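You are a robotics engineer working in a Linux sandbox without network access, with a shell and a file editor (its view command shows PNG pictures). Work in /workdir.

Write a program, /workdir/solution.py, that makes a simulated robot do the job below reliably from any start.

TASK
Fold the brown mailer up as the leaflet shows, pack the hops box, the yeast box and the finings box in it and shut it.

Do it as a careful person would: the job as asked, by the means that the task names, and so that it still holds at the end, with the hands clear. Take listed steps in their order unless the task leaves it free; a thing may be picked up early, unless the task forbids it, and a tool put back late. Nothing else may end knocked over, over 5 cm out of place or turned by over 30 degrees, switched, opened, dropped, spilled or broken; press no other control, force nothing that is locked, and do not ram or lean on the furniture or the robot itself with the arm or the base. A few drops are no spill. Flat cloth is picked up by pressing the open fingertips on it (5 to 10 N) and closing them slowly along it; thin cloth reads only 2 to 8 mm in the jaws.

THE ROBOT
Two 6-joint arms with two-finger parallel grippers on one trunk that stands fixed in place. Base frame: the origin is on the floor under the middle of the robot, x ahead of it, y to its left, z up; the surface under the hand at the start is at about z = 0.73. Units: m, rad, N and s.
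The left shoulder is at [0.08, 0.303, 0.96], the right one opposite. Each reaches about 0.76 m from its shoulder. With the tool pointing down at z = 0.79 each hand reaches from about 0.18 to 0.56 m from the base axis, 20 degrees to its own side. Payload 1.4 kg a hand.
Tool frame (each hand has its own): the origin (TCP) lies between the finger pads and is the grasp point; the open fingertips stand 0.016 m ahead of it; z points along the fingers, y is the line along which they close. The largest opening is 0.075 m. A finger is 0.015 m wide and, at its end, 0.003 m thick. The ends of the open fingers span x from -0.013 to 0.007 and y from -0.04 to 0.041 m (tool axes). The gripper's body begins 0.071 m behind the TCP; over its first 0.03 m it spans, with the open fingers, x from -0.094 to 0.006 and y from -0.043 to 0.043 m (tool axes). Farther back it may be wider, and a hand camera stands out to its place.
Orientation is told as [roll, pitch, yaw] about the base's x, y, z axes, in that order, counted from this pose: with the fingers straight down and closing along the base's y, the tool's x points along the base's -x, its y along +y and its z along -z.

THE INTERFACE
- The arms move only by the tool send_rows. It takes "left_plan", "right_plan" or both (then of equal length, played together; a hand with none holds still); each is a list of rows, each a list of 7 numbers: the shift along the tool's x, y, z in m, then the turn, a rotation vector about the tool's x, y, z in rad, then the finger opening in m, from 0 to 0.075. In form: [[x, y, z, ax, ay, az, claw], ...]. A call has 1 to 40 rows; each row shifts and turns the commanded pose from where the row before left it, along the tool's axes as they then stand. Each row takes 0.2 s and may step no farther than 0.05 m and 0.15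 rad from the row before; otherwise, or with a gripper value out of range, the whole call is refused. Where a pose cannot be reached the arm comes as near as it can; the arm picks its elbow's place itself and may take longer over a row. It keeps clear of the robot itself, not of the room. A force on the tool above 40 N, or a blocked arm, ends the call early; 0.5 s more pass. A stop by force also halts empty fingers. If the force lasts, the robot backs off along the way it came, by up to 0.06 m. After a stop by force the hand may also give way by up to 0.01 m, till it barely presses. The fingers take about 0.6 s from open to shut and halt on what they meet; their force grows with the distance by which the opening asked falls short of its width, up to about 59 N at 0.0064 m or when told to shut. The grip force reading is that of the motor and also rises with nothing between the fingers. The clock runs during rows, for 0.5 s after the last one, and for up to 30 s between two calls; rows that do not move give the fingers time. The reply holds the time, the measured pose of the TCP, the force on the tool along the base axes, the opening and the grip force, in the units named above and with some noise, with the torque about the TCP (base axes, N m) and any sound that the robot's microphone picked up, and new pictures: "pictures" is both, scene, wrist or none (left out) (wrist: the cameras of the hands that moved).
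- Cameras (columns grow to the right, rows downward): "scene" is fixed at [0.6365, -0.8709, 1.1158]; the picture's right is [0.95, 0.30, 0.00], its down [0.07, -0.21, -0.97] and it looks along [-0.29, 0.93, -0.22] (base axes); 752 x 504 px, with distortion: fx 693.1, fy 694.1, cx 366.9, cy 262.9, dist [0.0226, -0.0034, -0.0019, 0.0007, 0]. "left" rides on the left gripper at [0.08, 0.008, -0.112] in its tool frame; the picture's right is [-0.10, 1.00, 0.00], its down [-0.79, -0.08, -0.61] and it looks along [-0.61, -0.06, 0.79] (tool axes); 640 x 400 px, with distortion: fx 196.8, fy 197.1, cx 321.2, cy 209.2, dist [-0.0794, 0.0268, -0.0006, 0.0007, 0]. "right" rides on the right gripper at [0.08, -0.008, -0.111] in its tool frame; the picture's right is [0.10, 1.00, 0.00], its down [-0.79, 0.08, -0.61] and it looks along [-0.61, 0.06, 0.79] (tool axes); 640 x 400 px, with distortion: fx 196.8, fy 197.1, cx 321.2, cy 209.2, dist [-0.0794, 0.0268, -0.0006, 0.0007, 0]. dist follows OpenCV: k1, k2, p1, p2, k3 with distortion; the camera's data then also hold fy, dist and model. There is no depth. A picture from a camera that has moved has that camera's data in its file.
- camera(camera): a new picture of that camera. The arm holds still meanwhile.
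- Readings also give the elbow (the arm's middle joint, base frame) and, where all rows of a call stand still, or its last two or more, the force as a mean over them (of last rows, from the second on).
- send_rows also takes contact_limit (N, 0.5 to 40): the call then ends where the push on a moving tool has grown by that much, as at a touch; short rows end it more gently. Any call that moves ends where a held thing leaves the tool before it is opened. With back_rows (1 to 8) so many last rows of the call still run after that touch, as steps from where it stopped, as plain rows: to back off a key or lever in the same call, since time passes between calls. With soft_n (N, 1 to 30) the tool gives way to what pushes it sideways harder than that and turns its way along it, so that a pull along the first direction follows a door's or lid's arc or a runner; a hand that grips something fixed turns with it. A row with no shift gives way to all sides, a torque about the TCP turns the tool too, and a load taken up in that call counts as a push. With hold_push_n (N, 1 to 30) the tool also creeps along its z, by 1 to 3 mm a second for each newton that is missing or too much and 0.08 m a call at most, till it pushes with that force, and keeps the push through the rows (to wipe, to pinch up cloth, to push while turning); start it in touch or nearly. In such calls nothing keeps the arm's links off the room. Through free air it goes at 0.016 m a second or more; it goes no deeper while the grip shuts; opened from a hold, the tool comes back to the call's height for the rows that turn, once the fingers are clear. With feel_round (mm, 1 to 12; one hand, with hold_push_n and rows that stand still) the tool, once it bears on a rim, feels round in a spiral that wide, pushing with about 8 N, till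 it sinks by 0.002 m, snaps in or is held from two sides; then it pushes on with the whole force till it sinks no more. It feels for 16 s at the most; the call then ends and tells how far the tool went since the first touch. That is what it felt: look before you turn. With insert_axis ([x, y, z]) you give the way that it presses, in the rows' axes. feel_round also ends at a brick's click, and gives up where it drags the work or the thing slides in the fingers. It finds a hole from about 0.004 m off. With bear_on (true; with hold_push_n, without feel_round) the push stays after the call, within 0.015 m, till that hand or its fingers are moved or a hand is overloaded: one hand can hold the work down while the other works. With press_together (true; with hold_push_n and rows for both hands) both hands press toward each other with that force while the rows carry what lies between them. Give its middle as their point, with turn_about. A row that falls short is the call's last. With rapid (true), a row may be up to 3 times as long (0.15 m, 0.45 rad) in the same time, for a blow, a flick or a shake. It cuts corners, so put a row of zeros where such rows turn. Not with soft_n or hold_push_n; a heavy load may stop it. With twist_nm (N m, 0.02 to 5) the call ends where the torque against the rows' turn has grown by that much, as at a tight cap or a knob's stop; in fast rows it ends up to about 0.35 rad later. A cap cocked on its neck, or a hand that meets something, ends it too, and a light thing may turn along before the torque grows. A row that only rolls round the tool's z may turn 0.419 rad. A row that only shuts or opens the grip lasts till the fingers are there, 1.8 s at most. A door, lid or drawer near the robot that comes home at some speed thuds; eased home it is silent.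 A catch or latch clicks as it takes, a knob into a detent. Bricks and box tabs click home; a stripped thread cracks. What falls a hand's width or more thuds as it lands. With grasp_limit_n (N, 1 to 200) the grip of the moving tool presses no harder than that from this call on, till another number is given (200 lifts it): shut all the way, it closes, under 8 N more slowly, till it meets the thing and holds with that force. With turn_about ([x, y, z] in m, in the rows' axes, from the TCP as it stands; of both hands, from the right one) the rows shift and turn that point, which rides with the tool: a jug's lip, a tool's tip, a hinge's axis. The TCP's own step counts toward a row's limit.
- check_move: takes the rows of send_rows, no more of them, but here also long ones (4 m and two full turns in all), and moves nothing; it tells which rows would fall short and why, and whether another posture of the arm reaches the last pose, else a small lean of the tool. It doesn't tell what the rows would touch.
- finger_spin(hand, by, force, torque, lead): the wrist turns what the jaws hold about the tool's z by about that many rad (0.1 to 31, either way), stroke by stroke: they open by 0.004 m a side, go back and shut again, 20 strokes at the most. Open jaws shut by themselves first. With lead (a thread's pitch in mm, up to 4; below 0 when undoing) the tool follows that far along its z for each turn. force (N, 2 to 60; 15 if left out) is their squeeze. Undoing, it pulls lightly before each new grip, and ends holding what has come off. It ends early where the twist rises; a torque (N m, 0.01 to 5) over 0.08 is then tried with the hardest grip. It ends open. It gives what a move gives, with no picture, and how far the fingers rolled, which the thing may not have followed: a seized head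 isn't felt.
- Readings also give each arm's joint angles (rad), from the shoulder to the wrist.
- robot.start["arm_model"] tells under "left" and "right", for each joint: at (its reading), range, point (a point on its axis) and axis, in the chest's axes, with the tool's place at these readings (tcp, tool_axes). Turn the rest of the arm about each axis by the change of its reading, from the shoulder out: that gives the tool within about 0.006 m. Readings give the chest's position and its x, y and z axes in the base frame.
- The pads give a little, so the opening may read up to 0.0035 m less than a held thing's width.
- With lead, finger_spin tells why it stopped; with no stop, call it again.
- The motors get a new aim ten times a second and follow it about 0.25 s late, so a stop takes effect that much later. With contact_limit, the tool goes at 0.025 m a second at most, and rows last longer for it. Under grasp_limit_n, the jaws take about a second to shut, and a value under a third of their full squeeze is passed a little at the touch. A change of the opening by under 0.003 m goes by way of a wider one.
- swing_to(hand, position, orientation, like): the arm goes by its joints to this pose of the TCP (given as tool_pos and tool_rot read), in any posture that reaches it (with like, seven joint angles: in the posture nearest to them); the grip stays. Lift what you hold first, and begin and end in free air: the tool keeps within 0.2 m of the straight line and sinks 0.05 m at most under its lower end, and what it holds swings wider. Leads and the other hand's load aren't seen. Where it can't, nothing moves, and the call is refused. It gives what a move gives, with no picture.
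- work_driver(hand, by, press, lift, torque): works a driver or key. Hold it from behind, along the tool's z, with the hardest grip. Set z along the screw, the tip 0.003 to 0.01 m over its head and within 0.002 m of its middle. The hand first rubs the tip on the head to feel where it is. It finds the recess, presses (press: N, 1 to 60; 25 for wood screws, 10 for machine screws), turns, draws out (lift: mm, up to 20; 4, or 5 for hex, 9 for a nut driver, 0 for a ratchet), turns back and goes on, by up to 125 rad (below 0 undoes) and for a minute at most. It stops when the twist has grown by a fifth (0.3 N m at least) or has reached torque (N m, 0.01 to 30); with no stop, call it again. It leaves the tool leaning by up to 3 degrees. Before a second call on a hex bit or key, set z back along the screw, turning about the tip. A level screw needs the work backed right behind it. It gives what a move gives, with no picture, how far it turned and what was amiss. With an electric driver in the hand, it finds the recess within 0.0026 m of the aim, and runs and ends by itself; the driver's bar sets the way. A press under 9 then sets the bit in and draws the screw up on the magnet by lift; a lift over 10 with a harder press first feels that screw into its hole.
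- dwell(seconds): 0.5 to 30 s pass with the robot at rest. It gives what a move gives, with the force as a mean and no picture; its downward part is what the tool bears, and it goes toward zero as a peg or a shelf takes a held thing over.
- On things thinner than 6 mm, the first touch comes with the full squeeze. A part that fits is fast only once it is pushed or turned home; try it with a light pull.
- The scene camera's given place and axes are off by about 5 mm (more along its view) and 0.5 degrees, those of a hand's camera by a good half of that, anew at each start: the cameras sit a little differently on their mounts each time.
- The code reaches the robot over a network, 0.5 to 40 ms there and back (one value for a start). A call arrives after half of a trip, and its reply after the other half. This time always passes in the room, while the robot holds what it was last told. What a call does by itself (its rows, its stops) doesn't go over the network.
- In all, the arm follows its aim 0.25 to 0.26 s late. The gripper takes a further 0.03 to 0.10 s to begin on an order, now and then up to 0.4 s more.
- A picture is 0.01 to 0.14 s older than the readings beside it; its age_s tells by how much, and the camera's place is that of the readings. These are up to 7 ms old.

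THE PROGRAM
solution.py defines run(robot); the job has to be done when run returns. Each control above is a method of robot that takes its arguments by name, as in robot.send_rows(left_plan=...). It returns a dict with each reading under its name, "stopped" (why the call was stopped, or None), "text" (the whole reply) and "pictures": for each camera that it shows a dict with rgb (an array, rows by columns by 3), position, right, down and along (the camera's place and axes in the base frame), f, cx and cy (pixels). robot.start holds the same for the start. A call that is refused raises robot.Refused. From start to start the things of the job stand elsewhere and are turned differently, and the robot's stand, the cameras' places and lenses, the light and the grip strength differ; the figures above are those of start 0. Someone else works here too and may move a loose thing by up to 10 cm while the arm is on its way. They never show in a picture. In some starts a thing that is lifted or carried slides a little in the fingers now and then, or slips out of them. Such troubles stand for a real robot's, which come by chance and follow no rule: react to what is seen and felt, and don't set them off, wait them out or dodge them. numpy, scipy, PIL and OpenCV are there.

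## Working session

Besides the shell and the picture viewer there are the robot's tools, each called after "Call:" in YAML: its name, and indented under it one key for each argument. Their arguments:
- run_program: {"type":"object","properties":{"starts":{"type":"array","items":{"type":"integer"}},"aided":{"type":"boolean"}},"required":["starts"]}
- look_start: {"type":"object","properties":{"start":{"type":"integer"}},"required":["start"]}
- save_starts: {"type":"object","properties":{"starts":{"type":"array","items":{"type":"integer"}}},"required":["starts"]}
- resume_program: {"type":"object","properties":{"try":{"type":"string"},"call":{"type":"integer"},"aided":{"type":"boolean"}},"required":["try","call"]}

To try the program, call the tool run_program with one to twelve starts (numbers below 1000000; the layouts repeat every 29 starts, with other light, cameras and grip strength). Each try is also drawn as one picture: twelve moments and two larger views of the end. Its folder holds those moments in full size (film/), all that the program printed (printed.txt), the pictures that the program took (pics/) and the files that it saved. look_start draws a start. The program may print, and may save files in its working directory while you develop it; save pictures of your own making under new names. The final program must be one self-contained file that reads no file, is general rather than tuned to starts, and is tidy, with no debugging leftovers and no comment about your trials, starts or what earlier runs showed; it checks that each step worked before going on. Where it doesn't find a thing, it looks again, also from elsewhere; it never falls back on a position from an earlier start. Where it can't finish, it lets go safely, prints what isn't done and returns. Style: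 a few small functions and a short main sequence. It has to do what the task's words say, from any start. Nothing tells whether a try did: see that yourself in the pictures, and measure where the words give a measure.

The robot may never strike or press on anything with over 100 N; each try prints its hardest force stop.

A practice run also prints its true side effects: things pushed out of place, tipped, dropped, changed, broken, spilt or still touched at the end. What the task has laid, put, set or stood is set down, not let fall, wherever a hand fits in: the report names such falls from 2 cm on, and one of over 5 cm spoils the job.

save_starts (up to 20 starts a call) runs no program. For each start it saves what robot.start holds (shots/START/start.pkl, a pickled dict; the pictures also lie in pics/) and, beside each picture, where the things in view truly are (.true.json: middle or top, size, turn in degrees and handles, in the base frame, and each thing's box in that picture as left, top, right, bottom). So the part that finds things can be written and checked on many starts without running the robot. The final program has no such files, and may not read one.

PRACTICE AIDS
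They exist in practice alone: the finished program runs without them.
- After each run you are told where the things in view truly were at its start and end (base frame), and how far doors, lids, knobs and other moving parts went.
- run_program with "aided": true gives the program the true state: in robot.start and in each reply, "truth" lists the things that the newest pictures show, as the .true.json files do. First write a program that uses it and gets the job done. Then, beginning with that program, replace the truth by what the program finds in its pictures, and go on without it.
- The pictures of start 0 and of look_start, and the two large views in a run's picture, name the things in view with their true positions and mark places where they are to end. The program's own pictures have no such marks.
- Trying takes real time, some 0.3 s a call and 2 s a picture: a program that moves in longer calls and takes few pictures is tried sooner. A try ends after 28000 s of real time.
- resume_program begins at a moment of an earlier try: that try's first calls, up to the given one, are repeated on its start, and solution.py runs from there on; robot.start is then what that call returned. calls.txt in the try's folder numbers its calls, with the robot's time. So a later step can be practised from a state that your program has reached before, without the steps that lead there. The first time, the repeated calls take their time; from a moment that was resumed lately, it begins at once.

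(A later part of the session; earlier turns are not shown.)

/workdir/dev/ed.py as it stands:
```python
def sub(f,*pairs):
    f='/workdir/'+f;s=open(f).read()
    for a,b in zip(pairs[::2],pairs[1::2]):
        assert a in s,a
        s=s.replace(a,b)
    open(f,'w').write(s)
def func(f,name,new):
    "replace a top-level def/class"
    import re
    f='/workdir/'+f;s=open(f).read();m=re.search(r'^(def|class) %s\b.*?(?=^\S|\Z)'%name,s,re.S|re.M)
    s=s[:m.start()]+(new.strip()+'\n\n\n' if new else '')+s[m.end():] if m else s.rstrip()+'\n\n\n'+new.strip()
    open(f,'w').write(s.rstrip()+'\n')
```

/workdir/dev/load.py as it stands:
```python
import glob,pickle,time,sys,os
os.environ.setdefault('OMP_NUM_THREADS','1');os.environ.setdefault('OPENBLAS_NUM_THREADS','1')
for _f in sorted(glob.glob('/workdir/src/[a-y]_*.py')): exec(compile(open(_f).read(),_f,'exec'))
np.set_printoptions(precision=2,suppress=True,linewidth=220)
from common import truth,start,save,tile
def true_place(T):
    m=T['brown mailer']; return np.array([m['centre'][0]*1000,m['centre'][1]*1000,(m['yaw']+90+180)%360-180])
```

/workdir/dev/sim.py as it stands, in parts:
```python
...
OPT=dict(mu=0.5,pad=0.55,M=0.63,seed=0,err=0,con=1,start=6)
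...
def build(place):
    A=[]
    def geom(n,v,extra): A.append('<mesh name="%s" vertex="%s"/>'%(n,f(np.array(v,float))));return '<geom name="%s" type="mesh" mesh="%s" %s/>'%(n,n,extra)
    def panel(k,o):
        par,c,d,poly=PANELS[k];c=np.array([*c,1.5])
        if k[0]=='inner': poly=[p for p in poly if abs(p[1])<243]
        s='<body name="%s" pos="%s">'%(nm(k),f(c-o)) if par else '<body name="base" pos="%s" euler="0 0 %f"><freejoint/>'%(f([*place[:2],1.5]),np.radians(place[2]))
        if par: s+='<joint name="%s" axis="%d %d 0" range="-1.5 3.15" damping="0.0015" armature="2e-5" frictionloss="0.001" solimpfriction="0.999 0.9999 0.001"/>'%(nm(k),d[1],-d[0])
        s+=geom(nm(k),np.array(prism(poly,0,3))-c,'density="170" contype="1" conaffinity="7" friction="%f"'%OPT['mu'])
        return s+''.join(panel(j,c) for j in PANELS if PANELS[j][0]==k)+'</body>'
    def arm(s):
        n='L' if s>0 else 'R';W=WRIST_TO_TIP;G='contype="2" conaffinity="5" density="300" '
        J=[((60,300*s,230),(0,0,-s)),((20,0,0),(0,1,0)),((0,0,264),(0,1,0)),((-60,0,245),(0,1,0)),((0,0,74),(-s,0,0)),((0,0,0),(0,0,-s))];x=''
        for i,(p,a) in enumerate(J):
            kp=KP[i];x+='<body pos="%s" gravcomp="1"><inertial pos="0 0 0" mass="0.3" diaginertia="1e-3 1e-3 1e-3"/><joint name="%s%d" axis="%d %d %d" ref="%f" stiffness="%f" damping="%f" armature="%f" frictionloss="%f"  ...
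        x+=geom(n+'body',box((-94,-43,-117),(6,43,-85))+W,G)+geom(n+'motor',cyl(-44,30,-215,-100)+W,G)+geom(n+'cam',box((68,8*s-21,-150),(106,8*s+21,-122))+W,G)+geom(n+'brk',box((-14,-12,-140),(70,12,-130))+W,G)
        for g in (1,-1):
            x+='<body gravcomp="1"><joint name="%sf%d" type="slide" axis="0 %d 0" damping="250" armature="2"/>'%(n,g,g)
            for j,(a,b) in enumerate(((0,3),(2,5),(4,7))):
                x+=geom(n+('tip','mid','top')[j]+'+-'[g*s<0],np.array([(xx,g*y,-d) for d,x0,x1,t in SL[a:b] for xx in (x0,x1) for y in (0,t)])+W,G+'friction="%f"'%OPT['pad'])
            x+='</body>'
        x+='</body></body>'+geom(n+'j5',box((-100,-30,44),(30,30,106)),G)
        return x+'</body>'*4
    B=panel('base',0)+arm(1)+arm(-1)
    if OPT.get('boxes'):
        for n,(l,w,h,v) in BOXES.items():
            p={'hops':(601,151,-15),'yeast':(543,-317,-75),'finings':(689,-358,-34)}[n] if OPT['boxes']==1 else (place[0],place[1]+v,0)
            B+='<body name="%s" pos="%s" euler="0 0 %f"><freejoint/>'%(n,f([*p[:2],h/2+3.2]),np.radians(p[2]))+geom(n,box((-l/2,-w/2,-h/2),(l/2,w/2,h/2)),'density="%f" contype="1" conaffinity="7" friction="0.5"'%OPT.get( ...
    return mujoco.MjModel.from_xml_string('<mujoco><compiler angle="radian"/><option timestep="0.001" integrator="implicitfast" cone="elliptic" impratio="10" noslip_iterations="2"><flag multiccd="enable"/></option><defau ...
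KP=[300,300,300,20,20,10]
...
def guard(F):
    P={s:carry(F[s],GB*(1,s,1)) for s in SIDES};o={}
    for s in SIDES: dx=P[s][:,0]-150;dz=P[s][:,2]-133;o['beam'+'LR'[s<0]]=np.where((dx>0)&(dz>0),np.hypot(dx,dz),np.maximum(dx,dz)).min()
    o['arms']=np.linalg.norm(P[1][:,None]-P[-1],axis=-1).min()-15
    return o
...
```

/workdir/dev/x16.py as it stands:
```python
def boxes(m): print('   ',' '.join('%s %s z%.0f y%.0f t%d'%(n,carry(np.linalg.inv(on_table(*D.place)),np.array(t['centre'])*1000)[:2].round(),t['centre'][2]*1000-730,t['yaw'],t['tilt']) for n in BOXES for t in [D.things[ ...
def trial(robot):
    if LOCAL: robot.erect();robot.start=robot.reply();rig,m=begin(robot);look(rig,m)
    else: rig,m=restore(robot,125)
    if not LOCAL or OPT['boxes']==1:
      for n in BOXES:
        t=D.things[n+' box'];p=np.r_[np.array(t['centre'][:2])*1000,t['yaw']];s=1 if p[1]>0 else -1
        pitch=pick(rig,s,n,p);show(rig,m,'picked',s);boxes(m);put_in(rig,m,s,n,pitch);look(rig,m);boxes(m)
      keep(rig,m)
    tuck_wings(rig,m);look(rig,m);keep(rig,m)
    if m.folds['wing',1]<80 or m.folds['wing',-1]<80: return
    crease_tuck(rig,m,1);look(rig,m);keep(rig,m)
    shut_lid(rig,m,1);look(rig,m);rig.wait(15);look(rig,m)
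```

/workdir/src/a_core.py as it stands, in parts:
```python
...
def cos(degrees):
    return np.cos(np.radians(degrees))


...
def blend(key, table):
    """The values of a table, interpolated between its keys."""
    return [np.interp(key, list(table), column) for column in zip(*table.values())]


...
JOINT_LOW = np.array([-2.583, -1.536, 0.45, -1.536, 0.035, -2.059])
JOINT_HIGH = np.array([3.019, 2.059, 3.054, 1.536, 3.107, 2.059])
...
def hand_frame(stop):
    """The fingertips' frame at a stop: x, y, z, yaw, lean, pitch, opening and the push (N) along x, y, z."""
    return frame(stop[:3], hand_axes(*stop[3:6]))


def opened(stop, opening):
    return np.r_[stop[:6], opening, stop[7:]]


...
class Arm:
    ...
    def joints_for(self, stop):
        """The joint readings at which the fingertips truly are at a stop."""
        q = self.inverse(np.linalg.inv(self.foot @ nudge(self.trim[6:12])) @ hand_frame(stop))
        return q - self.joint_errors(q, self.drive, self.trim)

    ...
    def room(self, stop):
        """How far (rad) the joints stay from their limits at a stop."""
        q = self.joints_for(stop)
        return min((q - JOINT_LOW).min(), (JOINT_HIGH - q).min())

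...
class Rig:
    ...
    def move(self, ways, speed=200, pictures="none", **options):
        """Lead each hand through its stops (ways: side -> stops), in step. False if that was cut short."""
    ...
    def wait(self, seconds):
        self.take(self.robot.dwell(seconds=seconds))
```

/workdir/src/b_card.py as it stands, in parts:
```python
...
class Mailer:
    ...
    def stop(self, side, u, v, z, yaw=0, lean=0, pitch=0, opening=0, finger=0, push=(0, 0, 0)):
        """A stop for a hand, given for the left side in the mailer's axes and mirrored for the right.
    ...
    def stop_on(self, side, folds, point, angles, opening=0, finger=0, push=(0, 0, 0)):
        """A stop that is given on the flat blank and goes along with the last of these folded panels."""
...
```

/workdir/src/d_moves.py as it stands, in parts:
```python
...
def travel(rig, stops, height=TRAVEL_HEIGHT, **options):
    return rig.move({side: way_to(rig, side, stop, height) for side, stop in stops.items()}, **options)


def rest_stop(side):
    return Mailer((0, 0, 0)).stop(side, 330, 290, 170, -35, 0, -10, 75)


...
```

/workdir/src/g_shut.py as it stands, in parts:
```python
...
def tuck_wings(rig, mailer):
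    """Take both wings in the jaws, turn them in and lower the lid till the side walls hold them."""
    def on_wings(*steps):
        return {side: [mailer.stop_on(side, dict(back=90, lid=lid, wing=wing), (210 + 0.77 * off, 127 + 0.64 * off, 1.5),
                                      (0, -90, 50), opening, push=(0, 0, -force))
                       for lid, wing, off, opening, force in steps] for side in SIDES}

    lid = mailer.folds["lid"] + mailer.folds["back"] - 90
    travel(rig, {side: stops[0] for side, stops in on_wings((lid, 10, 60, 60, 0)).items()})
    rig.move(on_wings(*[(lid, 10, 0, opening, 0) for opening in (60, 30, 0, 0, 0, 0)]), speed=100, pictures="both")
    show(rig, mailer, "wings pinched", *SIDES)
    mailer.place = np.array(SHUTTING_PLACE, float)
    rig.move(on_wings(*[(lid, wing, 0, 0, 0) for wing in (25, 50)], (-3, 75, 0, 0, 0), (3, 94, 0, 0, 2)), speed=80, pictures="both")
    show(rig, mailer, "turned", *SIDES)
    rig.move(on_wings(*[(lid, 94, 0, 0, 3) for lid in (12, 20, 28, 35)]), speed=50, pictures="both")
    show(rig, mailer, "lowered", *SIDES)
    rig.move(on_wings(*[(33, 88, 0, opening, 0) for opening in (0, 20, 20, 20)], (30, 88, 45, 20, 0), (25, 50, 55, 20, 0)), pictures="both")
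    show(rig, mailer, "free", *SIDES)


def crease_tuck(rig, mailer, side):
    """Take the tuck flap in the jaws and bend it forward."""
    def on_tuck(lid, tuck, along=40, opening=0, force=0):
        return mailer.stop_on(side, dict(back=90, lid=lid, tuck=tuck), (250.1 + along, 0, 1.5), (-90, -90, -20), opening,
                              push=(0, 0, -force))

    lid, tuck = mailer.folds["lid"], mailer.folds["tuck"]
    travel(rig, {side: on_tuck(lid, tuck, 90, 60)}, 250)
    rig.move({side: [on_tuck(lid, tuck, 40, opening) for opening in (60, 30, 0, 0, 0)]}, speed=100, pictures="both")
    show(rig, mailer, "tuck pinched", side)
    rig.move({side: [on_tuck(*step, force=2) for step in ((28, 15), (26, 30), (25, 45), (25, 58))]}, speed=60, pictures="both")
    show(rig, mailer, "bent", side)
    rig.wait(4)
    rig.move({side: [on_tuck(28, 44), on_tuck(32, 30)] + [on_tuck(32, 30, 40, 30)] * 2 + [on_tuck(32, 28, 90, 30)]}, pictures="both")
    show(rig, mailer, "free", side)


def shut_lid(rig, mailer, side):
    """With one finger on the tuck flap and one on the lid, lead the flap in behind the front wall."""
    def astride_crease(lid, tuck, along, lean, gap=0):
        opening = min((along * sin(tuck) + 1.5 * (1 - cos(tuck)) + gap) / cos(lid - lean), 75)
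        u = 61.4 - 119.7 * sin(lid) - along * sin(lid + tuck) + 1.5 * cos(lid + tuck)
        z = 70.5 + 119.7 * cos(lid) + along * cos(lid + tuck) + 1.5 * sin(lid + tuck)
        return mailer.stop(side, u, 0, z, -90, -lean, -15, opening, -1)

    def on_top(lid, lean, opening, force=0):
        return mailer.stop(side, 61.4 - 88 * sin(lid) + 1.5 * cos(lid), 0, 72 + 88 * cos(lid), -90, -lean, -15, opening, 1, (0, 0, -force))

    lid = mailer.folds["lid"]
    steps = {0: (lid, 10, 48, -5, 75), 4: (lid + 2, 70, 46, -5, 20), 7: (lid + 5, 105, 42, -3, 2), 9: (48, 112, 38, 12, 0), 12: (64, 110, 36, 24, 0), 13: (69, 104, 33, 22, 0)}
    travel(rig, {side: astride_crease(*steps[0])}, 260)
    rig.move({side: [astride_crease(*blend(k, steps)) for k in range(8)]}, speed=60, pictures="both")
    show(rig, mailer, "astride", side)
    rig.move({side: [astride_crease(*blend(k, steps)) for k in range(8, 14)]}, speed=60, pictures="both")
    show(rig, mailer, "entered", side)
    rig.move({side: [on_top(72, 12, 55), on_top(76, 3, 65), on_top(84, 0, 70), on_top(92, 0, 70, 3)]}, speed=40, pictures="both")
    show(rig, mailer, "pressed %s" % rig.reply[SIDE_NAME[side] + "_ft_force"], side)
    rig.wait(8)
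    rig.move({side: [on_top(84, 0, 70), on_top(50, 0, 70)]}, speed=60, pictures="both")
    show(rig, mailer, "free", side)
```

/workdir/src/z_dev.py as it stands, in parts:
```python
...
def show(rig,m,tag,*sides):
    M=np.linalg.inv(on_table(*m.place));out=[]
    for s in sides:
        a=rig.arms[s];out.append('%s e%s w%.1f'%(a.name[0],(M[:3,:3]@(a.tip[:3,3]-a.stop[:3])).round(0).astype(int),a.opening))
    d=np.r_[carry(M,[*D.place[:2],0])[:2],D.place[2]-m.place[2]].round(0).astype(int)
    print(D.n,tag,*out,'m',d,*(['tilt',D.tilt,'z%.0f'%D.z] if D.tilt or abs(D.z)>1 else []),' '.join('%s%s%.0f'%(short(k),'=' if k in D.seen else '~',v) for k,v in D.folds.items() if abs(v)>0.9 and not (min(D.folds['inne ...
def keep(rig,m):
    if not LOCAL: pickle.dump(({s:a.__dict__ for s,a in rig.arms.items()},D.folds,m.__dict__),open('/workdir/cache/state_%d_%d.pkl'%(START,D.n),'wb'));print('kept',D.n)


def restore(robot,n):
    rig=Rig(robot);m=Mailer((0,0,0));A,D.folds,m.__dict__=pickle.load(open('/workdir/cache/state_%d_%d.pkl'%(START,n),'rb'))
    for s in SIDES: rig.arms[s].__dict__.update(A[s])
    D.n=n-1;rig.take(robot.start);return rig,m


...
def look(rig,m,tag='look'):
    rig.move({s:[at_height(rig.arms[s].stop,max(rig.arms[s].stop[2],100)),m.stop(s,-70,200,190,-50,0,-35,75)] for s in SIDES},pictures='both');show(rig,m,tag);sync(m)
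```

View /workdir/v/a.png

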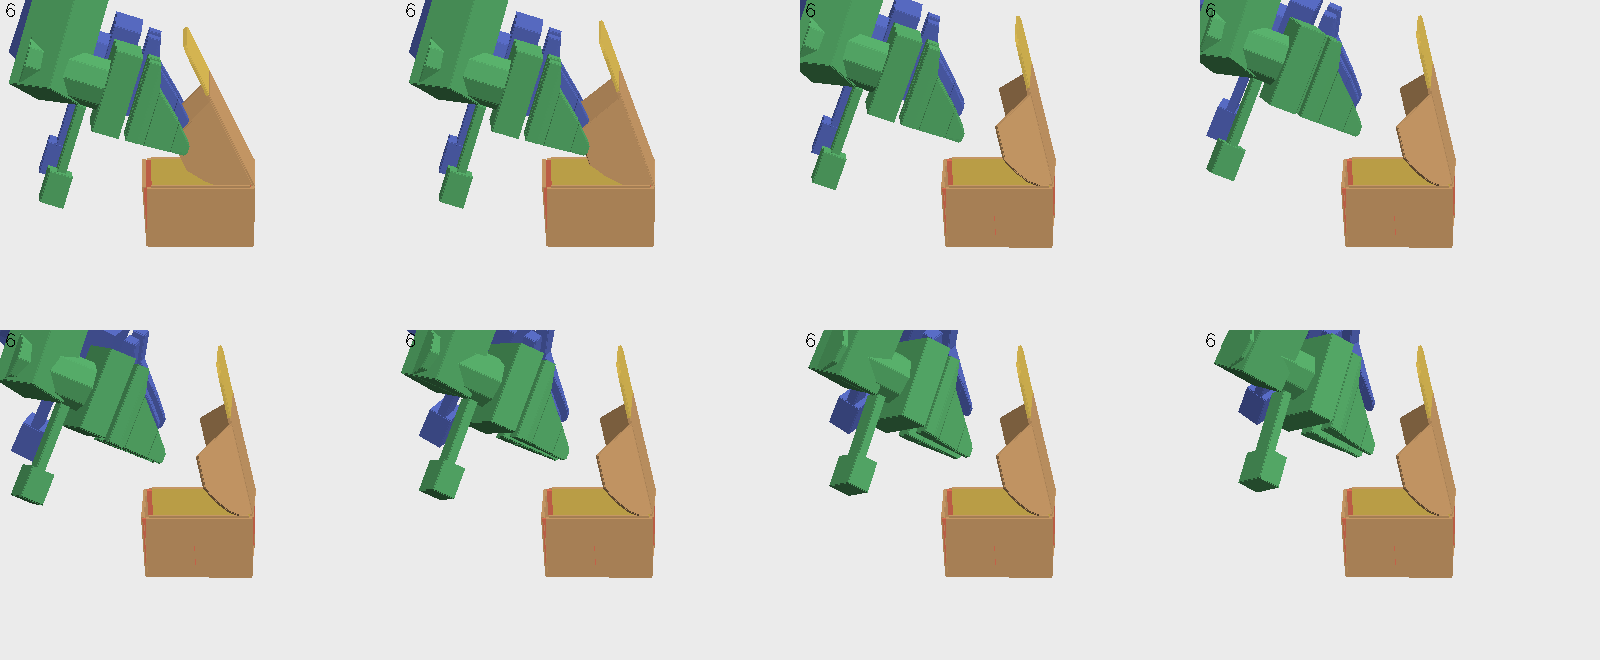

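```bash
cd /workdir/dev; python sim.py x16 363 2 0 boxes=1 con=1 2>&1 | cut -c1-200 | head -24; cd ..; ./mk x16
```

```text
1 look m [0 0 0] FR=86 BA=90 LI=-12
5 picked l e[0 0 0] w47.9 m [0 0 0] FR=86 BA=90 LI=-12
    hops [157. 328.] z43 y-16 t0 finings [ 329. -359.] z8 y-35 t0 yeast [ 182. -319.] z8 y-76 t0
7 in [0. 0. 0.] l e[0 0 0] w47.9 m [0 0 0] FR=86 BA=90 LI=-12
9 look m [0 0 0] FR=86 BA=90 LI=-13
    hops [-6. 52.] z12 y-0 t0 finings [ 330. -358.] z8 y-36 t0 yeast [ 184. -320.] z8 y-77 t0
13 picked r e[0 0 0] w37.8 m [0 0 0] FR=86 BA=90 LI=-13
    hops [-6. 52.] z12 y-0 t0 finings [ 158. -332.] z43 y-36 t1 yeast [ 185. -320.] z8 y-78 t0
   #14 !beamR 4
15 in [0. 0. 0.] r e[0 0 0] w37.9 m [1 0 0] FR=86 BA=90 LI=-12
17 look m [1 0 0] FR=86 BA=90 LI=-13
    hops [-6. 51.] z12 y-0 t0 finings [  4. -57.] z11 y0 t0 yeast [ 188. -320.] z8 y-79 t0
21 picked r e[ 0 -1  0] w43.8 m [0 0 0] FR=86 BA=90 LI=-13
    hops [-6. 51.] z12 y-0 t0 finings [  4. -57.] z11 y0 t0 yeast [ 159. -333.] z43 y-79 t1
23 in [0. 0. 0.] r e[0 0 2] w44.1 m [0 0 0] FR=86 BA=90 LI=-13
25 look m [0 0 0] FR=86 BA=90 LI=-13
    hops [-6. 51.] z12 y-0 t0 finings [  4. -57.] z11 y0 t0 yeast [-5. -6.] z11 y-0 t0
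27 wings pinched l e[ 1 -1  0] w2.9 r e[2 1 0] w2.9 m [1 0 0] FR=86 BA=90 LI=-13 lw=10 rw=11
28 turned l e[ 0 -1  1] w2.9 r e[ 1 -1  1] w2.9 m [-5 -1  0] tilt 3 z4 FR=86 BA=90 LI=6 lw=93 rw=95
29 lowered l e[0 0 0] w2.9 r e[ 0 -1  0] w2.8 m [-5 -1  0] tilt 4 z5 FR=86 BA=90 LI=40 lw=94 rw=94
   #30 l_inner:l_wing 2, r_inner:r_wing 2
30 free l e[0 0 0] w20.0 r e[0 0 0] w20.0 m [0 0 0] FR=86 BA=90 LI=26 lw=87 rw=87
   #31 l_inner:l_wing 1, r_inner:r_wing 1
31 look m [0 0 0] FR=86 BA=90 LI=25 lw=87 rw=87
```

Call:
resume_program:
  try: "runs/043_start6"
  call: 125
  aided: true

```text
start 6: the program ran to its end; ended at 510 s after 45 calls; force stops 0; side effects: none; picture: runs/044_start6/film.png
truly, at the start (base frame, m): brown mailer middle [0.391, -0.047, 0.731], turned -92.0 degrees; hops box middle [0.602, 0.195, 0.738], turned -26.0 degrees; brown mailer inside top [0.395, -0.047, 0.733], turned -92.0 degrees; yeast box middle [0.543, -0.317, 0.738], turned -75.0 degrees; finings box middle [0.689, -0.358, 0.738], turned -34.0 degrees; brown mailer right inner wall middle [0.383, -0.255, 0.731], turned to 0.0 degrees (shut 90.0, open 0.0); brown mailer right wall top middle [0.385, -0.218, 0.731], turned to 0.0 degrees (shut 90.0, open 0.0); brown mailer right front ear middle [0.292, -0.166, 0.731], turned to -0.0 degrees (shut 90.0, open 0.0); brown mailer right outer wall middle [0.386, -0.18, 0.731], turned to 0.0 degrees (shut 90.0, open 0.0); brown mailer left front ear middle [0.301, 0.079, 0.731], turned to -0.0 degrees (shut 90.0, open 0.0); brown mailer right back ear middle [0.481, -0.173, 0.731], turned to 0.0 degrees (shut 90.0, open 0.0); brown mailer front wall middle [0.295, -0.043, 0.731], turned to 0.0 degrees (shut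 90.0, open 0.0); brown mailer left outer wall middle [0.396, 0.086, 0.731], turned to 0.0 degrees (shut 90.0, open 0.0); brown mailer left wall top middle [0.398, 0.124, 0.731], turned to 0.0 degrees (shut 90.0, open 0.0); brown mailer left inner wall middle [0.399, 0.161, 0.731], turned to 0.0 degrees (shut 90.0, open 0.0); brown mailer back wall middle [0.487, -0.051, 0.731], turned to -0.0 degrees (shut 90.0, open 0.0)
truly, at the end (base frame, m): brown mailer middle [0.576, -0.034, 0.731], turned -92.0 degrees; hops box middle [0.554, 0.024, 0.741], turned -2.0 degrees; brown mailer inside top [0.58, -0.034, 0.733], turned -92.0 degrees; yeast box middle [0.547, -0.037, 0.741], turned -2.0 degrees; finings box middle [0.541, -0.092, 0.741], turned -2.0 degrees; brown mailer right lid wing middle [0.597, -0.138, 0.853], turned to 53.1 degrees (shut 90.0, open 0.0); brown mailer left lid wing middle [0.605, 0.068, 0.853], turned to 50.5 degrees (shut 90.0, open 0.0); brown mailer left wall top middle [0.579, 0.061, 0.801], turned to 85.1 degrees (shut 90.0, open 0.0); brown mailer right wall top middle [0.572, -0.129, 0.801], turned to 84.2 degrees (shut 90.0, open 0.0); brown mailer left front ear middle [0.542, 0.062, 0.767], turned to 89.5 degrees (shut 90.0, open 0.0); brown mailer right front ear middle [0.535, -0.128, 0.767], turned to 89.5 degrees (shut 90.0, open 0.0); brown mailer left outer wall middle [0.579, 0.064, 0.766], turned to 89.6 degrees (shut 90.0, open 0.0); brown mailer right outer wall middle [0.572, -0.133, 0.766], turned to 89.6 degrees (shut 90.0, open 0.0); brown mailer left inner wall middle [0.579, 0.057, 0.767], turned to 94.3 degrees (shut 90.0, open 0.0); brown mailer right inner wall middle [0.572, -0.126, 0.767], turned to 95.2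 degrees (shut 90.0, open 0.0); brown mailer tuck flap middle [0.596, -0.035, 0.946], turned to 1.3 degrees (shut 90.0, open 0.0)
truly, parts that move: brown mailer right inner wall turns from 90 (shut) to 0 (open) degrees: 0 at the start, 0 to 107 on the way, 95.2 at the end; brown mailer right wall top turns from 90 (shut) to 0 (open) degrees: 0 at the start, 0 to 84.2 on the way, 84.2 at the end; brown mailer right front ear turns from 90 (shut) to 0 (open) degrees: -0 at the start, -0 to 94.7 on the way, 89.5 at the end; brown mailer right outer wall turns from 90 (shut) to 0 (open) degrees: 0 at the start, 0 to 90.4 on the way, 89.6 at the end; brown mailer left front ear turns from 90 (shut) to 0 (open) degrees: -0 at the start, -0 to 93.1 on the way, 89.5 at the end; brown mailer right back ear turns from 90 (shut) to 0 (open) degrees: 0 at the start, 0 to 91.6 on the way, 89.6 at the end; brown mailer front wall turns from 90 (shut) to 0 (open) degrees: 0 at the start, 0 to 84.5 on the way, 84.5 at the end; brown mailer left outer wall turns from 90 (shut) to 0 (open) degrees: 0 at the start, 0 to 90.4 on the way, 89.6 at the end
m [0 0 0] FR=84 BA=91 LI=-11 lw=1
133 look m [ 0  0 -1] FR~84 BA~91 LI~-11 lw=1
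    hops [-10.  51.] z11 y0 t0 finings [ 332. -354.] z8 y-34 t0 yeast [ 186. -316.] z8 y-75 t0
137 picked r e[1 4 0] w37.0 m [0 0 0] FR=84 BA~91 LI=-11 lw=1
    hops [-10.  51.] z11 y0 t0 finings [ 171. -324.] z39 y-32 t2 yeast [ 186. -316.] z8 y-75 t0
139 in [-4.3, 0.2, 15.5] r e[2 0 5] w37.4 m [1 0 1] FR=84 BA=91 LI=-11 lw~1
141 look m [1 0 1] FR~84 BA~91 LI~-11 lw=1
    hops [-10.  50.] z11 y0 t0 finings [  1. -55.] z11 y1 t0 yeast [ 179. -319.] z8 y-75 t0
145 picked r e[0 3 1] w43.3 m [0 0 0] FR=84 BA~91 LI=-11 lw=1
    hops [-10.  50.] z11 y0 t0 finings [  1. -55.] z11 y1 t0 yeast [ 157. -330.] z39 y-75 t1
147 in [-2.8, -2.7, 11.7] r e[0 0 4] w43.3 m [0 0 0] FR=84 BA=91 LI=-11 lw~1
149 look m [0 0 0] FR~84 BA~91 LI~-11 lw=1
    hops [-9. 57.] z11 y-1 t0 finings [  2. -58.] z11 y3 t0 yeast [-3. -4.] z11 y1 t0
kept 149
151 wings pinched l e[ 1  1 -1] w2.2 r e[0 2 2] w2.2 m [0 1 0] FR~84 BA~91 LI=-11 lw=10 rw=9
152 turned l e[ 1  2 -3] w2.2 r e[-2 -1  0] w2.2 m [-15   3  -2] tilt 14 z15 FR~84 BA~91 LI=16 lw=96 rw=91
153 lowered l e[ 0  3 -5] w2.2 r e[ 1 -1  0] w2.2 m [-10   2   0] tilt 11 z12 FR=84 BA~91 LI=46 lw=94 rw=93
154 free l e[3 3 0] w20.0 r e[3 0 3] w20.0 m [2 1 0] FR~84 BA~91 LI=33 lw=87 rw=87
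155 look m [2 1 0] FR~84 BA~91 LI~33 lw=87 rw=87
kept 155
157 tuck pinched l e[ 1  1 -1] w2.2 m [1 0 0] FR=84 BA=91 LI=32 lw=87 rw=87
158 bent l e[ -2   0 -19] w2.2 m [99  0 -1] tilt 28 z32 FR=84 BA~91 LI=42 TU=9 lw=88 rw=88
160 free l e[ 2 -4  1] w30.0 m [162 -17  -2] FR=84 BA~91 LI=14 TU=1 lw=51 rw=56
161 look m [162 -17  -2] FR=84 BA~91 LI=14 TU=1 lw=51 rw=56
kept 161
163 astride l e[-65  39 -31] w47.7 m [0 0 0] FR=84 BA=91 LI=14 TU=1 lw=51 rw=56
   #164 left hand out of reach, approached as far as the arm can: row 7 (row 7: joint 4 at its end (1 is at the shoulder); short by 0.014 m and 0.07 rad) / the left forearm leant on something, up to 5 N
164 entered l e[0 0 0] w45.9 m [0 0 0] FR=84 BA=91 LI=14 TU=1 lw=51 rw~56
   #165 the left forearm leant on something, up to 10 N
165 pressed [2.6, -0.9, 1.5] l e[-6  4 -9] w69.6 m [ 12 -17   0] FR=84 BA=91 LI=15 TU~1 lw=51 rw~56
   #166 the left forearm leant on something, up to 10 N
   #167 the left forearm leant on something, up to 8 N
167 free l e[-36  23 -20] w69.6 m [ 13 -18   0] FR=84 BA=90 LI=15 TU=1 lw=50 rw~56
168 look m [ 13 -18   0] FR~84 BA~90 LI~15 TU=1 lw=50 rw=53
170 look m [0 0 0] FR~84 BA~90 LI~15 TU=1 lw=50 rw=53
```

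```bash
cd /workdir/dev
cat > t8.py <<'E'
from t7 import *
for x in (380,400,420):
  m.place[0]=x
  for p in (0,10,20,30):
    for ln in (-90,-82):
        out=[]
        for lid in (20,28,36,44):
          for v in (74,130):
            S=m.stop_on(1,dict(back=90,lid=lid),(130.4+72,v,31),(0,ln,p));q=a.joints_for(S)
            out.append('r%.2f J%d'%(a.room(S),np.minimum(q-JOINT_LOW,JOINT_HIGH-q).argmin()+1))
        print(x,p,ln,' | '.join(out))
for x in (400,420):
    m.place[0]=x
    for p in (48,55):
        out=[]
        for lid,w in ((-11,10),(35,94),(40,94),(45,94)):
            fo=dict(back=90,lid=lid,wing=w);S={s:m.stop_on(s,fo,(210,127,1.5),(0,-90,p)) for s in SIDES};g=guard({s:hand_frame(S[s]) for s in SIDES})
            out.append('r%.2f b%d a%d'%(a.room(S[1]),g['beamL'],g['arms']))
        print(x,p,' | '.join(out))
E
python t8.py
```

```text
380 0 -90 r-0.12 J4 | r-0.73 J6 | r-0.21 J4 | r-0.59 J6 | r-0.29 J4 | r-0.45 J6 | r-0.37 J4 | r-0.31 J6
380 0 -82 r-0.45 J4 | r-0.80 J4 | r-0.61 J4 | r-1.07 J4 | r-0.76 J4 | r-1.30 J4 | r-0.89 J4 | r-1.50 J4
380 10 -90 r0.25 J5 | r0.14 J5 | r0.27 J5 | r0.14 J5 | r0.30 J5 | r0.14 J5 | r0.13 J4 | r0.13 J5
380 10 -82 r0.27 J4 | r0.19 J5 | r0.03 J4 | r0.19 J5 | r-0.21 J4 | r-0.04 J4 | r-0.43 J4 | r-0.38 J4
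380 20 -90 r0.44 J5 | r0.33 J5 | r0.48 J5 | r0.34 J5 | r0.39 J3 | r0.35 J5 | r0.31 J3 | r0.31 J3
380 20 -82 r0.47 J3 | r0.38 J5 | r0.37 J3 | r0.36 J3 | r0.17 J4 | r0.27 J3 | r-0.14 J4 | r-0.01 J4
380 30 -90 r0.64 J3 | r0.54 J5 | r0.50 J3 | r0.50 J3 | r0.37 J3 | r0.35 J3 | r0.27 J3 | r0.24 J3
380 30 -82 r0.52 J3 | r0.51 J3 | r0.39 J3 | r0.36 J3 | r0.28 J3 | r0.24 J3 | r0.11 J4 | r0.16 J3
400 0 -90 r-0.05 J4 | r-0.73 J6 | r-0.13 J4 | r-0.59 J6 | r-0.21 J4 | r-0.45 J6 | r-0.29 J4 | r-0.31 J6
400 0 -82 r-0.38 J4 | r-0.71 J4 | r-0.54 J4 | r-0.97 J4 | r-0.68 J4 | r-1.20 J4 | r-0.82 J4 | r-1.40 J4
400 10 -90 r0.24 J5 | r0.14 J5 | r0.26 J5 | r0.14 J5 | r0.28 J5 | r0.14 J5 | r0.22 J4 | r0.13 J5
400 10 -82 r0.34 J4 | r0.19 J5 | r0.11 J4 | r0.19 J5 | r-0.12 J4 | r0.04 J4 | r-0.34 J4 | r-0.28 J4
400 20 -90 r0.43 J5 | r0.33 J5 | r0.47 J5 | r0.34 J5 | r0.47 J3 | r0.35 J5 | r0.39 J3 | r0.35 J5
400 20 -82 r0.52 J5 | r0.38 J5 | r0.45 J3 | r0.38 J5 | r0.24 J4 | r0.35 J3 | r-0.05 J4 | r0.09 J4
400 30 -90 r0.64 J5 | r0.54 J5 | r0.58 J3 | r0.55 J5 | r0.45 J3 | r0.44 J3 | r0.35 J3 | r0.32 J3
400 30 -82 r0.60 J3 | r0.58 J5 | r0.47 J3 | r0.45 J3 | r0.36 J3 | r0.32 J3 | r0.19 J4 | r0.24 J3
420 0 -90 r0.01 J4 | r-0.73 J6 | r-0.06 J4 | r-0.59 J6 | r-0.14 J4 | r-0.45 J6 | r-0.22 J4 | r-0.37 J4
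420 0 -82 r-0.31 J4 | r-0.62 J4 | r-0.47 J4 | r-0.88 J4 | r-0.61 J4 | r-1.11 J4 | r-0.75 J4 | r-1.30 J4
420 10 -90 r0.24 J5 | r0.14 J5 | r0.25 J5 | r0.14 J5 | r0.27 J5 | r0.14 J5 | r0.29 J5 | r0.13 J5
420 10 -82 r0.34 J5 | r0.19 J5 | r0.18 J4 | r0.19 J5 | r-0.04 J4 | r0.11 J4 | r-0.25 J4 | r-0.19 J4
420 20 -90 r0.43 J5 | r0.33 J5 | r0.45 J5 | r0.34 J5 | r0.48 J5 | r0.34 J5 | r0.47 J4 | r0.35 J5
420 20 -82 r0.51 J5 | r0.37 J5 | r0.53 J3 | r0.38 J5 | r0.32 J4 | r0.39 J5 | r0.04 J4 | r0.17 J4
420 30 -90 r0.63 J5 | r0.53 J5 | r0.67 J3 | r0.55 J5 | r0.53 J3 | r0.52 J3 | r0.43 J3 | r0.40 J3
420 30 -82 r0.69 J3 | r0.58 J5 | r0.55 J3 | r0.53 J3 | r0.44 J3 | r0.41 J3 | r0.26 J4 | r0.32 J3
400 48 r0.55 b267 a110 | r0.40 b40 a20 | r0.09 b15 a20 | r-0.26 b6 a20
400 55 r0.44 b268 a94 | r0.45 b55 a21 | r0.40 b40 a21 | r0.16 b14 a21
420 48 r0.49 b287 a110 | r0.40 b52 a20 | r0.09 b32 a20 | r-0.23 b26 a20
420 55 r0.37 b288 a94 | r0.50 b75 a21 | r0.44 b52 a21 | r0.16 b31 a21
```

```bash
cd /workdir/dev; python - <<'E'
from ed import *
func('src/g_shut.py','crease_tuck','''
def around_wing(mailer, side, lid=33, off=0, lean=-90, opening=62, force=0):
    """A stop for jaws with the lid on one pad, or so far off it, and the edge of its wing on the other."""
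    return mailer.stop_on(side, dict(back=90, lid=lid), (202, 72, -off), (0, lean, 20), opening, 1, (0, 0, -force))


def hold_by_wing(rig, mailer, side):
    """Take the half shut lid and its wing between the jaws."""
    travel(rig, {side: around_wing(mailer, side, mailer.folds["lid"], 20, -115, 75)})
    rig.move({side: [around_wing(mailer, side, lean=lean, opening=75) for lean in (-112, -100, -90)]
              + [opened(around_wing(mailer, side), 50)] * 4 + [opened(around_wing(mailer, side, force=4), 50)]},
             speed=60, grasp_limit_n=20, pictures="both")
    show(rig, mailer, "wing held", side)
''')
sub('src/g_shut.py','''    lid = mailer.folds["lid"]
    steps = {0: (lid, 10, 48, -5, 75), 4: (lid + 2, 70, 46, -5, 20), 7: (lid + 5, 105, 42, -3, 2), 9: (48, 112, 38, 12, 0), 12: (64, 110, 36, 24, 0), 13: (69, 104, 33, 22, 0)}
    travel(rig, {side: astride_crease(*steps[0])}, 260)
    rig.move({side: [astride_crease(*blend(k, steps)) for k in range(8)]}, speed=60, pictures="both")
    show(rig, mailer, "astride", side)
''','''    steps = {-2: (33, -25, 46, -5, 75), 4: (33, 70, 46, -5, 25), 7: (33, 110, 42, -3, 2), 9: (48, 112, 38, 12, 0), 12: (64, 110, 36, 24, 0), 13: (69, 104, 33, 22, 0)}
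    hold_by_wing(rig, mailer, -side)
    travel(rig, {side: astride_crease(*steps[-2])}, 245)
    rig.move({side: [astride_crease(*blend(k, steps)) for k in range(-1, 8)]}, speed=60, pictures="both")
    show(rig, mailer, "astride", side, -side)
    rig.move({-side: [around_wing(mailer, -side, lean=lean, opening=75) for lean in (-90, -90, -100, -112)]
              + [around_wing(mailer, -side, 33, 20, -115, 75), rest_stop(-side)]}, pictures="both")
    show(rig, mailer, "alone", side)
''','return mailer.stop(side, u, 0, z, -90, -lean, -15, opening, -1)','return mailer.stop(side, u, 25, z, -90, -lean, -30, opening, -1)',
'cos(lid), 0, 72 + 88 * cos(lid), -90, -lean, -15,','cos(lid), 25, 72 + 88 * cos(lid), -90, -lean, -30,',
'(0, -90, 50), opening, push','(0, -90, 54), opening, push','for lid in (12, 20, 28, 35)]), speed=50, pictures="both")','for lid in (12, 20, 30, 40)]), speed=50, pictures="both")\n    rig.wait(6)',
'[(33, 88, 0, opening, 0) for opening in (0, 20, 20, 20)]','[(35, 88, 0, opening, 0) for opening in (0, 20, 20, 20)]',
'*[(lid, wing, 0, 0, 0) for wing in (25, 50)], (-3, 75, 0, 0, 0), (3, 94, 0, 0, 2)','*[(lid, wing, 0, 0, 3) for wing in (25, 50)], (-3, 75, 0, 0, 3), (3, 94, 0, 0, 3)')
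sub('dev/x16.py',"    crease_tuck(rig,m,1);look(rig,m);keep(rig,m)\n","")
sub('dev/sim.py',"OPT.get('dens',400)","OPT.get('dens',200)",'conaffinity="3" friction="0.3"/>%s','conaffinity="3" priority="1" friction="%f"/>%s',"%(''.join(A),B))","%(''.join(A),OPT.get('tab',.4),B))")
E
python sim.py x16 400 2 0 boxes=2 con=2 2>&1 | cut -c1-330
```

```text
1 look m [0 0 0] FR=86 BA=90 LI=-12
   #3 Lmid+:l_wing 25, Rmid+:r_wing 28, Ltip-:l_wing 38, Rtip+:r_wing 32, Ltip+:l_wing 38, Lmid-:l_wing 23, Rtip-:r_wing 42, Rmid-:r_wing 33
3 wings pinched l e[ 1 -1  0] w2.9 r e[1 1 0] w2.9 m [0 0 0] FR=86 BA=90 LI=-12 TU=-1 lw=10 rw=10
   #4 Ltip-:l_wing 45, Rtip-:r_wing 47
4 turned l e[ 0 -1  0] w2.9 r e[0 0 0] w2.9 m [ 0 -1  0] FR=86 BA=90 LI=4 lw=94 rw=94
   #5 Ltip-:l_wing 41, Rtop-:tuck 1
   #6 Rmid-:r_wing 26, Rtop-:tuck 1, Ltop-:tuck 1
6 lowered l e[-1  0 -2] w2.9 r e[-1  0 -2] w2.8 m [0 0 0] FR=86 BA=90 LI=42 TU=-3 lw=94 rw=94
   #7 Ltop-:tuck 1, Rtop-:tuck 1, Rmid-:r_wing 32, l_inner:l_wing 2, r_inner:r_wing 2
7 free l e[0 0 0] w20.0 r e[0 0 0] w20.0 m [0 0 0] FR=86 BA=90 LI=30 lw=88 rw=88
   #8 l_inner:l_wing 1, r_inner:r_wing 1
8 look m [0 0 0] FR=86 BA=90 LI=29 TU=-1 lw=88 rw=88
   #9 l_inner:l_wing 1, r_inner:r_wing 1, !RJ6 -9
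   #10 l_inner:l_wing 2, r_inner:r_wing 2, Rtip+:lid 17, Rmid+:lid 10, Rtip-:r_wing 20, Rmid-:r_wing 8, !RJ6 -3
10 wing held r e[-1 -1 -3] w62.5 m [-4 -1  0] FR=86 BA=90 LI=32 lw=88 rw=89
   #11 l_inner:l_wing 1, Rtip-:r_wing 14
   #12 Rtip+:lid 22, l_inner:l_wing 1, Ltip-:tuck 3, !arms -3
12 astride l e[-3 -2  2] w53.8 r e[ 0 -2 -4] w62.5 m [-3 -2  0] FR=86 BA=90 LI=33 TU=109 lw=88 rw=89
   #13 Ltip-:tuck 2, l_inner:l_wing 2, r_inner:r_wing 2, Ltip+:lid 2, Rtip+:lid 1, !arms 1, !RJ6 -8
13 alone l e[-1 -3  2] w53.9 m [ 9 -3 -2] FR=86 BA=90 LI=36 TU=98 lw=88 rw=88
   #14 Ltip+:lid 21, Ltip-:tuck 4, l_inner:l_wing 1, r_inner:r_wing 1, base:l_inner 2, base:r_inner 1, front:tuck 12
14 entered l e[ 7 -2 13] w49.4 m [15 -4 -2] FR=86 BA=90 LI=90 TU=-2 lw=90 rw=90
   #15 base:l_inner 2, base:r_inner 2, front:tuck 18, l_inner:l_wing 2, r_inner:r_wing 2, Ltip-:tuck 2
15 pressed [0. 0. 0.] l e[3 0 6] w69.8 m [15 -4 -2] FR=86 BA=90 LI=90 TU=2 lw=90 rw=90
   #16 base:l_inner 2, base:r_inner 2, Ltip-:tuck 2, l_inner:l_wing 2, r_inner:r_wing 1
   #17 base:l_inner 2, base:r_inner 2, front:tuck 8, Ltip+:lid 9, Ltip-:tuck 1, l_inner:l_wing 1, r_inner:r_wing 1
17 free l e[0 0 0] w70.0 m [20 -4 -2] FR=86 BA=90 LI=88 TU=18 lw=89 rw=89
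   #18 base:l_inner 2, base:r_inner 2, l_inner:l_wing 1, r_inner:r_wing 1
18 look m [20 -4 -2] FR=86 BA=90 LI=88 TU=18 lw=89 rw=89
   #19 base:l_inner 2, base:r_inner 3, l_inner:l_wing 1, r_inner:r_wing 1
   #20 base:l_inner 2, base:r_inner 3, l_inner:l_wing 1, r_inner:r_wing 1
20 look m [2 0 0] FR=86 BA=90 LI=87 TU=18 lw=89 rw=89
sim 81 s in 50 s
```

```bash
cd /workdir/dev; python - <<'E'
from ed import *
sub('src/g_shut.py',"7: (33, 110, 42, -3, 2), 9: (48, 112, 38, 12, 0), 12: (64, 110, 36, 24, 0), 13: (69, 104, 33, 22, 0)}","7: (33, 110, 42, -3, 4), 9: (33, 132, 40, 5, 0), 12: (55, 128, 38, 25, 0), 14: (66, 122, 36, 30, 0), 15: (71, 108, 30, 24, 0)}",
"range(-1, 8)]}, speed=60, pictures=\"both\")","range(-1, 10)]}, speed=60, pictures=\"both\")\n    rig.wait(6)","range(8, 14)","range(10, 16)","-115","-108","-112","-106","u, 25, z","u, 32, z","cos(lid), 25,","cos(lid), 32,")
E
for o in "tab=.3" "tab=.5 err=2.5 seed=1"; do python sim.py x16 400 2 0 boxes=2 con=1 $o 2>&1 | cut -c1-230 | grep -v "^   #.*wing [0-9]$" > "/tmp/o_$o" & done; wait; cat /tmp/o_*; rm /tmp/o_*
```

```text
1 look m [0 0 0] FR=86 BA=90 LI=-12
3 wings pinched l e[ 1 -1  0] w2.9 r e[1 1 0] w2.9 m [0 0 0] FR=86 BA=90 LI=-12 TU=-1 lw=10 rw=10
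4 turned l e[0 0 0] w2.9 r e[0 0 0] w2.9 m [-1 -1  0] FR=86 BA=90 LI=4 lw=94 rw=94
6 lowered l e[-1  0 -2] w2.9 r e[-1  0 -2] w2.8 m [0 0 0] FR=86 BA=90 LI=42 TU=-3 lw=94 rw=94
7 free l e[0 0 0] w20.0 r e[0 0 0] w20.0 m [1 0 0] FR=86 BA=90 LI=28 TU=-1 lw=87 rw=87
8 look m [1 0 0] FR=86 BA=90 LI=28 TU=-1 lw=87 rw=87
10 wing held r e[-2 -2 -5] w62.5 m [-8 -1  0] tilt 1 z2 FR=86 BA=90 LI=31 lw=87 rw=88
   #12 l_inner:l_wing 1, !arms 4
13 astride l e[-1 -2  3] w36.7 r e[-1 -4 -8] w62.5 m [-8 -2 -1] FR=86 BA=90 LI=31 TU=138 lw=87 rw=88
   #14 l_inner:l_wing 1, r_inner:r_wing 2, !arms 8
14 alone l e[ 2 -3  3] w36.8 m [-3 -4  3] FR=86 BA=90 LI=31 TU=138 lw=87 rw=87
   #15 l_inner:l_wing 3, r_inner:r_wing 3, base:l_inner 2, base:r_inner 2
15 entered l e[ 41 -26  33] w46.6 m [-33 -20  -5] tilt 49 z46 FR=86 BA=88 LI=86 TU=131 lw=89 rw=89
   #16 base:l_inner 2, base:r_inner 1, l_inner:l_wing 1, r_inner:r_wing 1, back:hops 1, back:yeast 0
16 pressed [0. 0. 0.] l e[ 11 -10  15] w70.9 m [-68  -6   0] tilt 23 z25 FR=86 BA=87 LI=87 TU=122 lw=89 rw=89
   #17 base:r_inner 1, l_inner:l_wing 1, r_inner:r_wing 1, back:yeast 0
   #18 l_inner:l_wing 1, r_inner:r_wing 1, front:tuck 1
18 free l e[0 0 0] w70.0 m [-37   3  -7] FR=85 BA=87 LI=74 TU=95 lw=90 rw=90
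19 look m [-36   3  -7] FR=85 BA=87 LI=72 TU=95 lw=90 rw=90
21 look m [ 7 -1  0] FR=85 BA=87 LI=65 TU=81 lw=90 rw=90
sim 87 s in 81 s
1 look m [0 0 0] FR=86 BA=90 LI=-12
3 wings pinched l e[ 0 -1  1] w2.8 r e[1 1 0] w2.9 m [-1  1 -1] FR=86 BA=90 LI=-12 lw=11 rw=9
4 turned l e[-1 -1  0] w2.8 r e[ 0 -1  0] w2.9 m [-3  4 -3] FR=86 BA=90 LI=4 TU=-1 lw=97 rw=91
6 lowered l e[-2 -3 -3] w2.7 r e[ 0 -3 -1] w2.9 m [-1  1 -2] tilt 1 z2 FR=86 BA=90 LI=42 TU=-5 lw=96 rw=92
7 free l e[0 0 0] w20.0 r e[0 0 0] w20.0 m [-3 -2 -1] FR=86 BA=90 LI=31 lw=88 rw=88
8 look m [-3 -2 -1] FR=86 BA=90 LI=30 lw=88 rw=88
10 wing held r e[0 0 0] w62.5 m [-2 -1  0] FR=86 BA=90 LI=34 lw=88 rw=89
   #12 l_inner:l_wing 1, !arms 4
13 astride l e[ 0 -2  4] w36.7 r e[ 2 -1 -1] w62.4 m [-1 -1  0] FR=86 BA=90 LI=34 TU=134 lw=88 rw=90
   #14 l_inner:l_wing 1, r_inner:r_wing 2, !arms 8
14 alone l e[ 1 -3  3] w36.8 m [ 2 -3  2] FR=86 BA=90 LI=35 TU=134 lw=88 rw=88
   #15 l_inner:l_wing 3, r_inner:r_wing 3, base:l_inner 2, base:r_inner 2, front:tuck 15
15 entered l e[ 6 -4 14] w44.4 m [ 2 -2  1] FR=86 BA=90 LI=89 TU=4 lw=90 rw=90
16 pressed [0. 0. 0.] l e[4 0 5] w69.8 m [ 5 -2  1] FR=86 BA=90 LI=90 TU=3 lw=90 rw=89
18 free l e[0 0 0] w70.0 m [12 -3  1] FR=86 BA=90 LI=87 TU=28 lw=89 rw=89
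19 look m [13 -3  1] FR=86 BA=90 LI=87 TU=28 lw=89 rw=89
21 look m [1 0 0] FR=86 BA=90 LI=87 TU=28 lw=89 rw=89
sim 87 s in 51 s
```

```bash
cd /workdir/dev; python - <<'E'
from ed import *
sub('src/g_shut.py',"-90, -lean, -30","-90, lean, -30")
E
cat > par <<'E'
#!/bin/bash
# ./par "common args" "opts1" "opts2" ...
c=$1;shift;i=0
for o in "$@"; do i=$((i+1)); (echo "== $o"; python sim.py $c $o 2>&1 | cut -c1-230 | grep -v "^   #.*wing [0-9]$") > /tmp/o_$i & [ $((i%2)) = 0 ] && wait; done; wait; cat /tmp/o_*; rm /tmp/o_*
E
chmod +x par; ./par "x16 400 2 0 boxes=2 con=1" "tab=.3" "tab=.5 err=2.5 seed=1" | grep -v "^[1-7] "
```

```text
== tab=.3
8 look m [1 0 0] FR=86 BA=90 LI=28 TU=-1 lw=87 rw=87
10 wing held r e[-2 -2 -5] w62.5 m [-8 -1  0] tilt 1 z2 FR=86 BA=90 LI=31 lw=87 rw=88
   #12 l_inner:l_wing 1, !arms 6
13 astride l e[-4 -1  1] w36.6 r e[-2 -4 -8] w62.5 m [-9 -2  0] FR=86 BA=90 LI=31 TU=136 lw=87 rw=88
   #14 l_inner:l_wing 1, r_inner:r_wing 1, !arms 5
14 alone l e[ 2 -1  2] w36.7 m [-1 -2  2] FR=86 BA=90 LI=31 TU=135 lw=87 rw=87
15 entered l e[ 7 -3  6] w45.0 m [ 1 -3  2] FR=86 BA=90 LI=66 TU=119 lw=89 rw=89
   #16 l_inner:l_wing 1, r_inner:r_wing 1, front:tuck 1, base:l_inner 1, base:r_inner 1
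16 pressed [0. 0. 0.] l e[ 5 -2  1] w70.1 m [-8 -2  4] FR=86 BA=90 LI=93 TU=87 lw=89 rw=89
   #17 base:l_inner 2, base:r_inner 1, front:tuck 1, l_inner:l_wing 1, r_inner:r_wing 1, base:tuck 3
   #18 base:tuck 1, base:l_inner 2, base:r_inner 2, l_inner:l_wing 1, r_inner:r_wing 1, front:tuck 0
18 free l e[0 0 0] w70.0 m [-7 -2  4] FR=86 BA=90 LI=93 TU=87 lw=89 rw=89
19 look m [-7 -2  4] FR=86 BA=90 LI=93 TU=87 lw=89 rw=89
21 look m [3 0 0] FR=86 BA=90 LI=93 TU=87 lw=89 rw=89
sim 86 s in 64 s
== tab=.5 err=2.5 seed=1
8 look m [-3 -2 -1] FR=86 BA=90 LI=30 lw=88 rw=88
10 wing held r e[0 0 0] w62.5 m [-2 -1  0] FR=86 BA=90 LI=34 lw=88 rw=89
   #12 l_inner:l_wing 1, !arms 6
13 astride l e[-2 -1  1] w36.6 r e[ 2 -1  0] w62.5 m [-1 -1  0] FR=86 BA=90 LI=34 TU=132 lw=88 rw=89
   #14 l_inner:l_wing 1, r_inner:r_wing 1, !arms 4
14 alone l e[ 2 -1  2] w36.7 m [ 4 -2  1] FR=86 BA=90 LI=34 TU=131 lw=88 rw=88
   #15 l_inner:l_wing 1, r_inner:r_wing 2, base:r_inner 1, base:l_inner 0
15 entered l e[ 7 -2  5] w45.0 m [ 5 -2  1] FR=86 BA=90 LI=67 TU=114 lw=89 rw=89
   #16 base:l_inner 1, base:r_inner 1, r_inner:r_wing 2, l_inner:l_wing 1, front:tuck 1
16 pressed [0. 0. 0.] l e[ 6 -2  1] w70.1 m [0 0 4] FR=86 BA=90 LI=92 TU=87 lw=90 rw=90
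18 free l e[0 0 0] w70.0 m [0 0 4] FR=86 BA=90 LI=93 TU=87 lw=90 rw=89
19 look m [0 0 4] FR=86 BA=90 LI=93 TU=87 lw=90 rw=89
21 look m [1 0 0] FR=86 BA=90 LI=93 TU=87 lw=89 rw=89
sim 86 s in 51 s
```

```bash
cd /workdir; cat > dev/x17.py <<'E'
def trial(robot):
    rig,m=restore(robot,155)
    shut_lid(rig,m,1);look(rig,m);rig.wait(25);look(rig,m)
E
./mk x17
```

```text
(no output)
```

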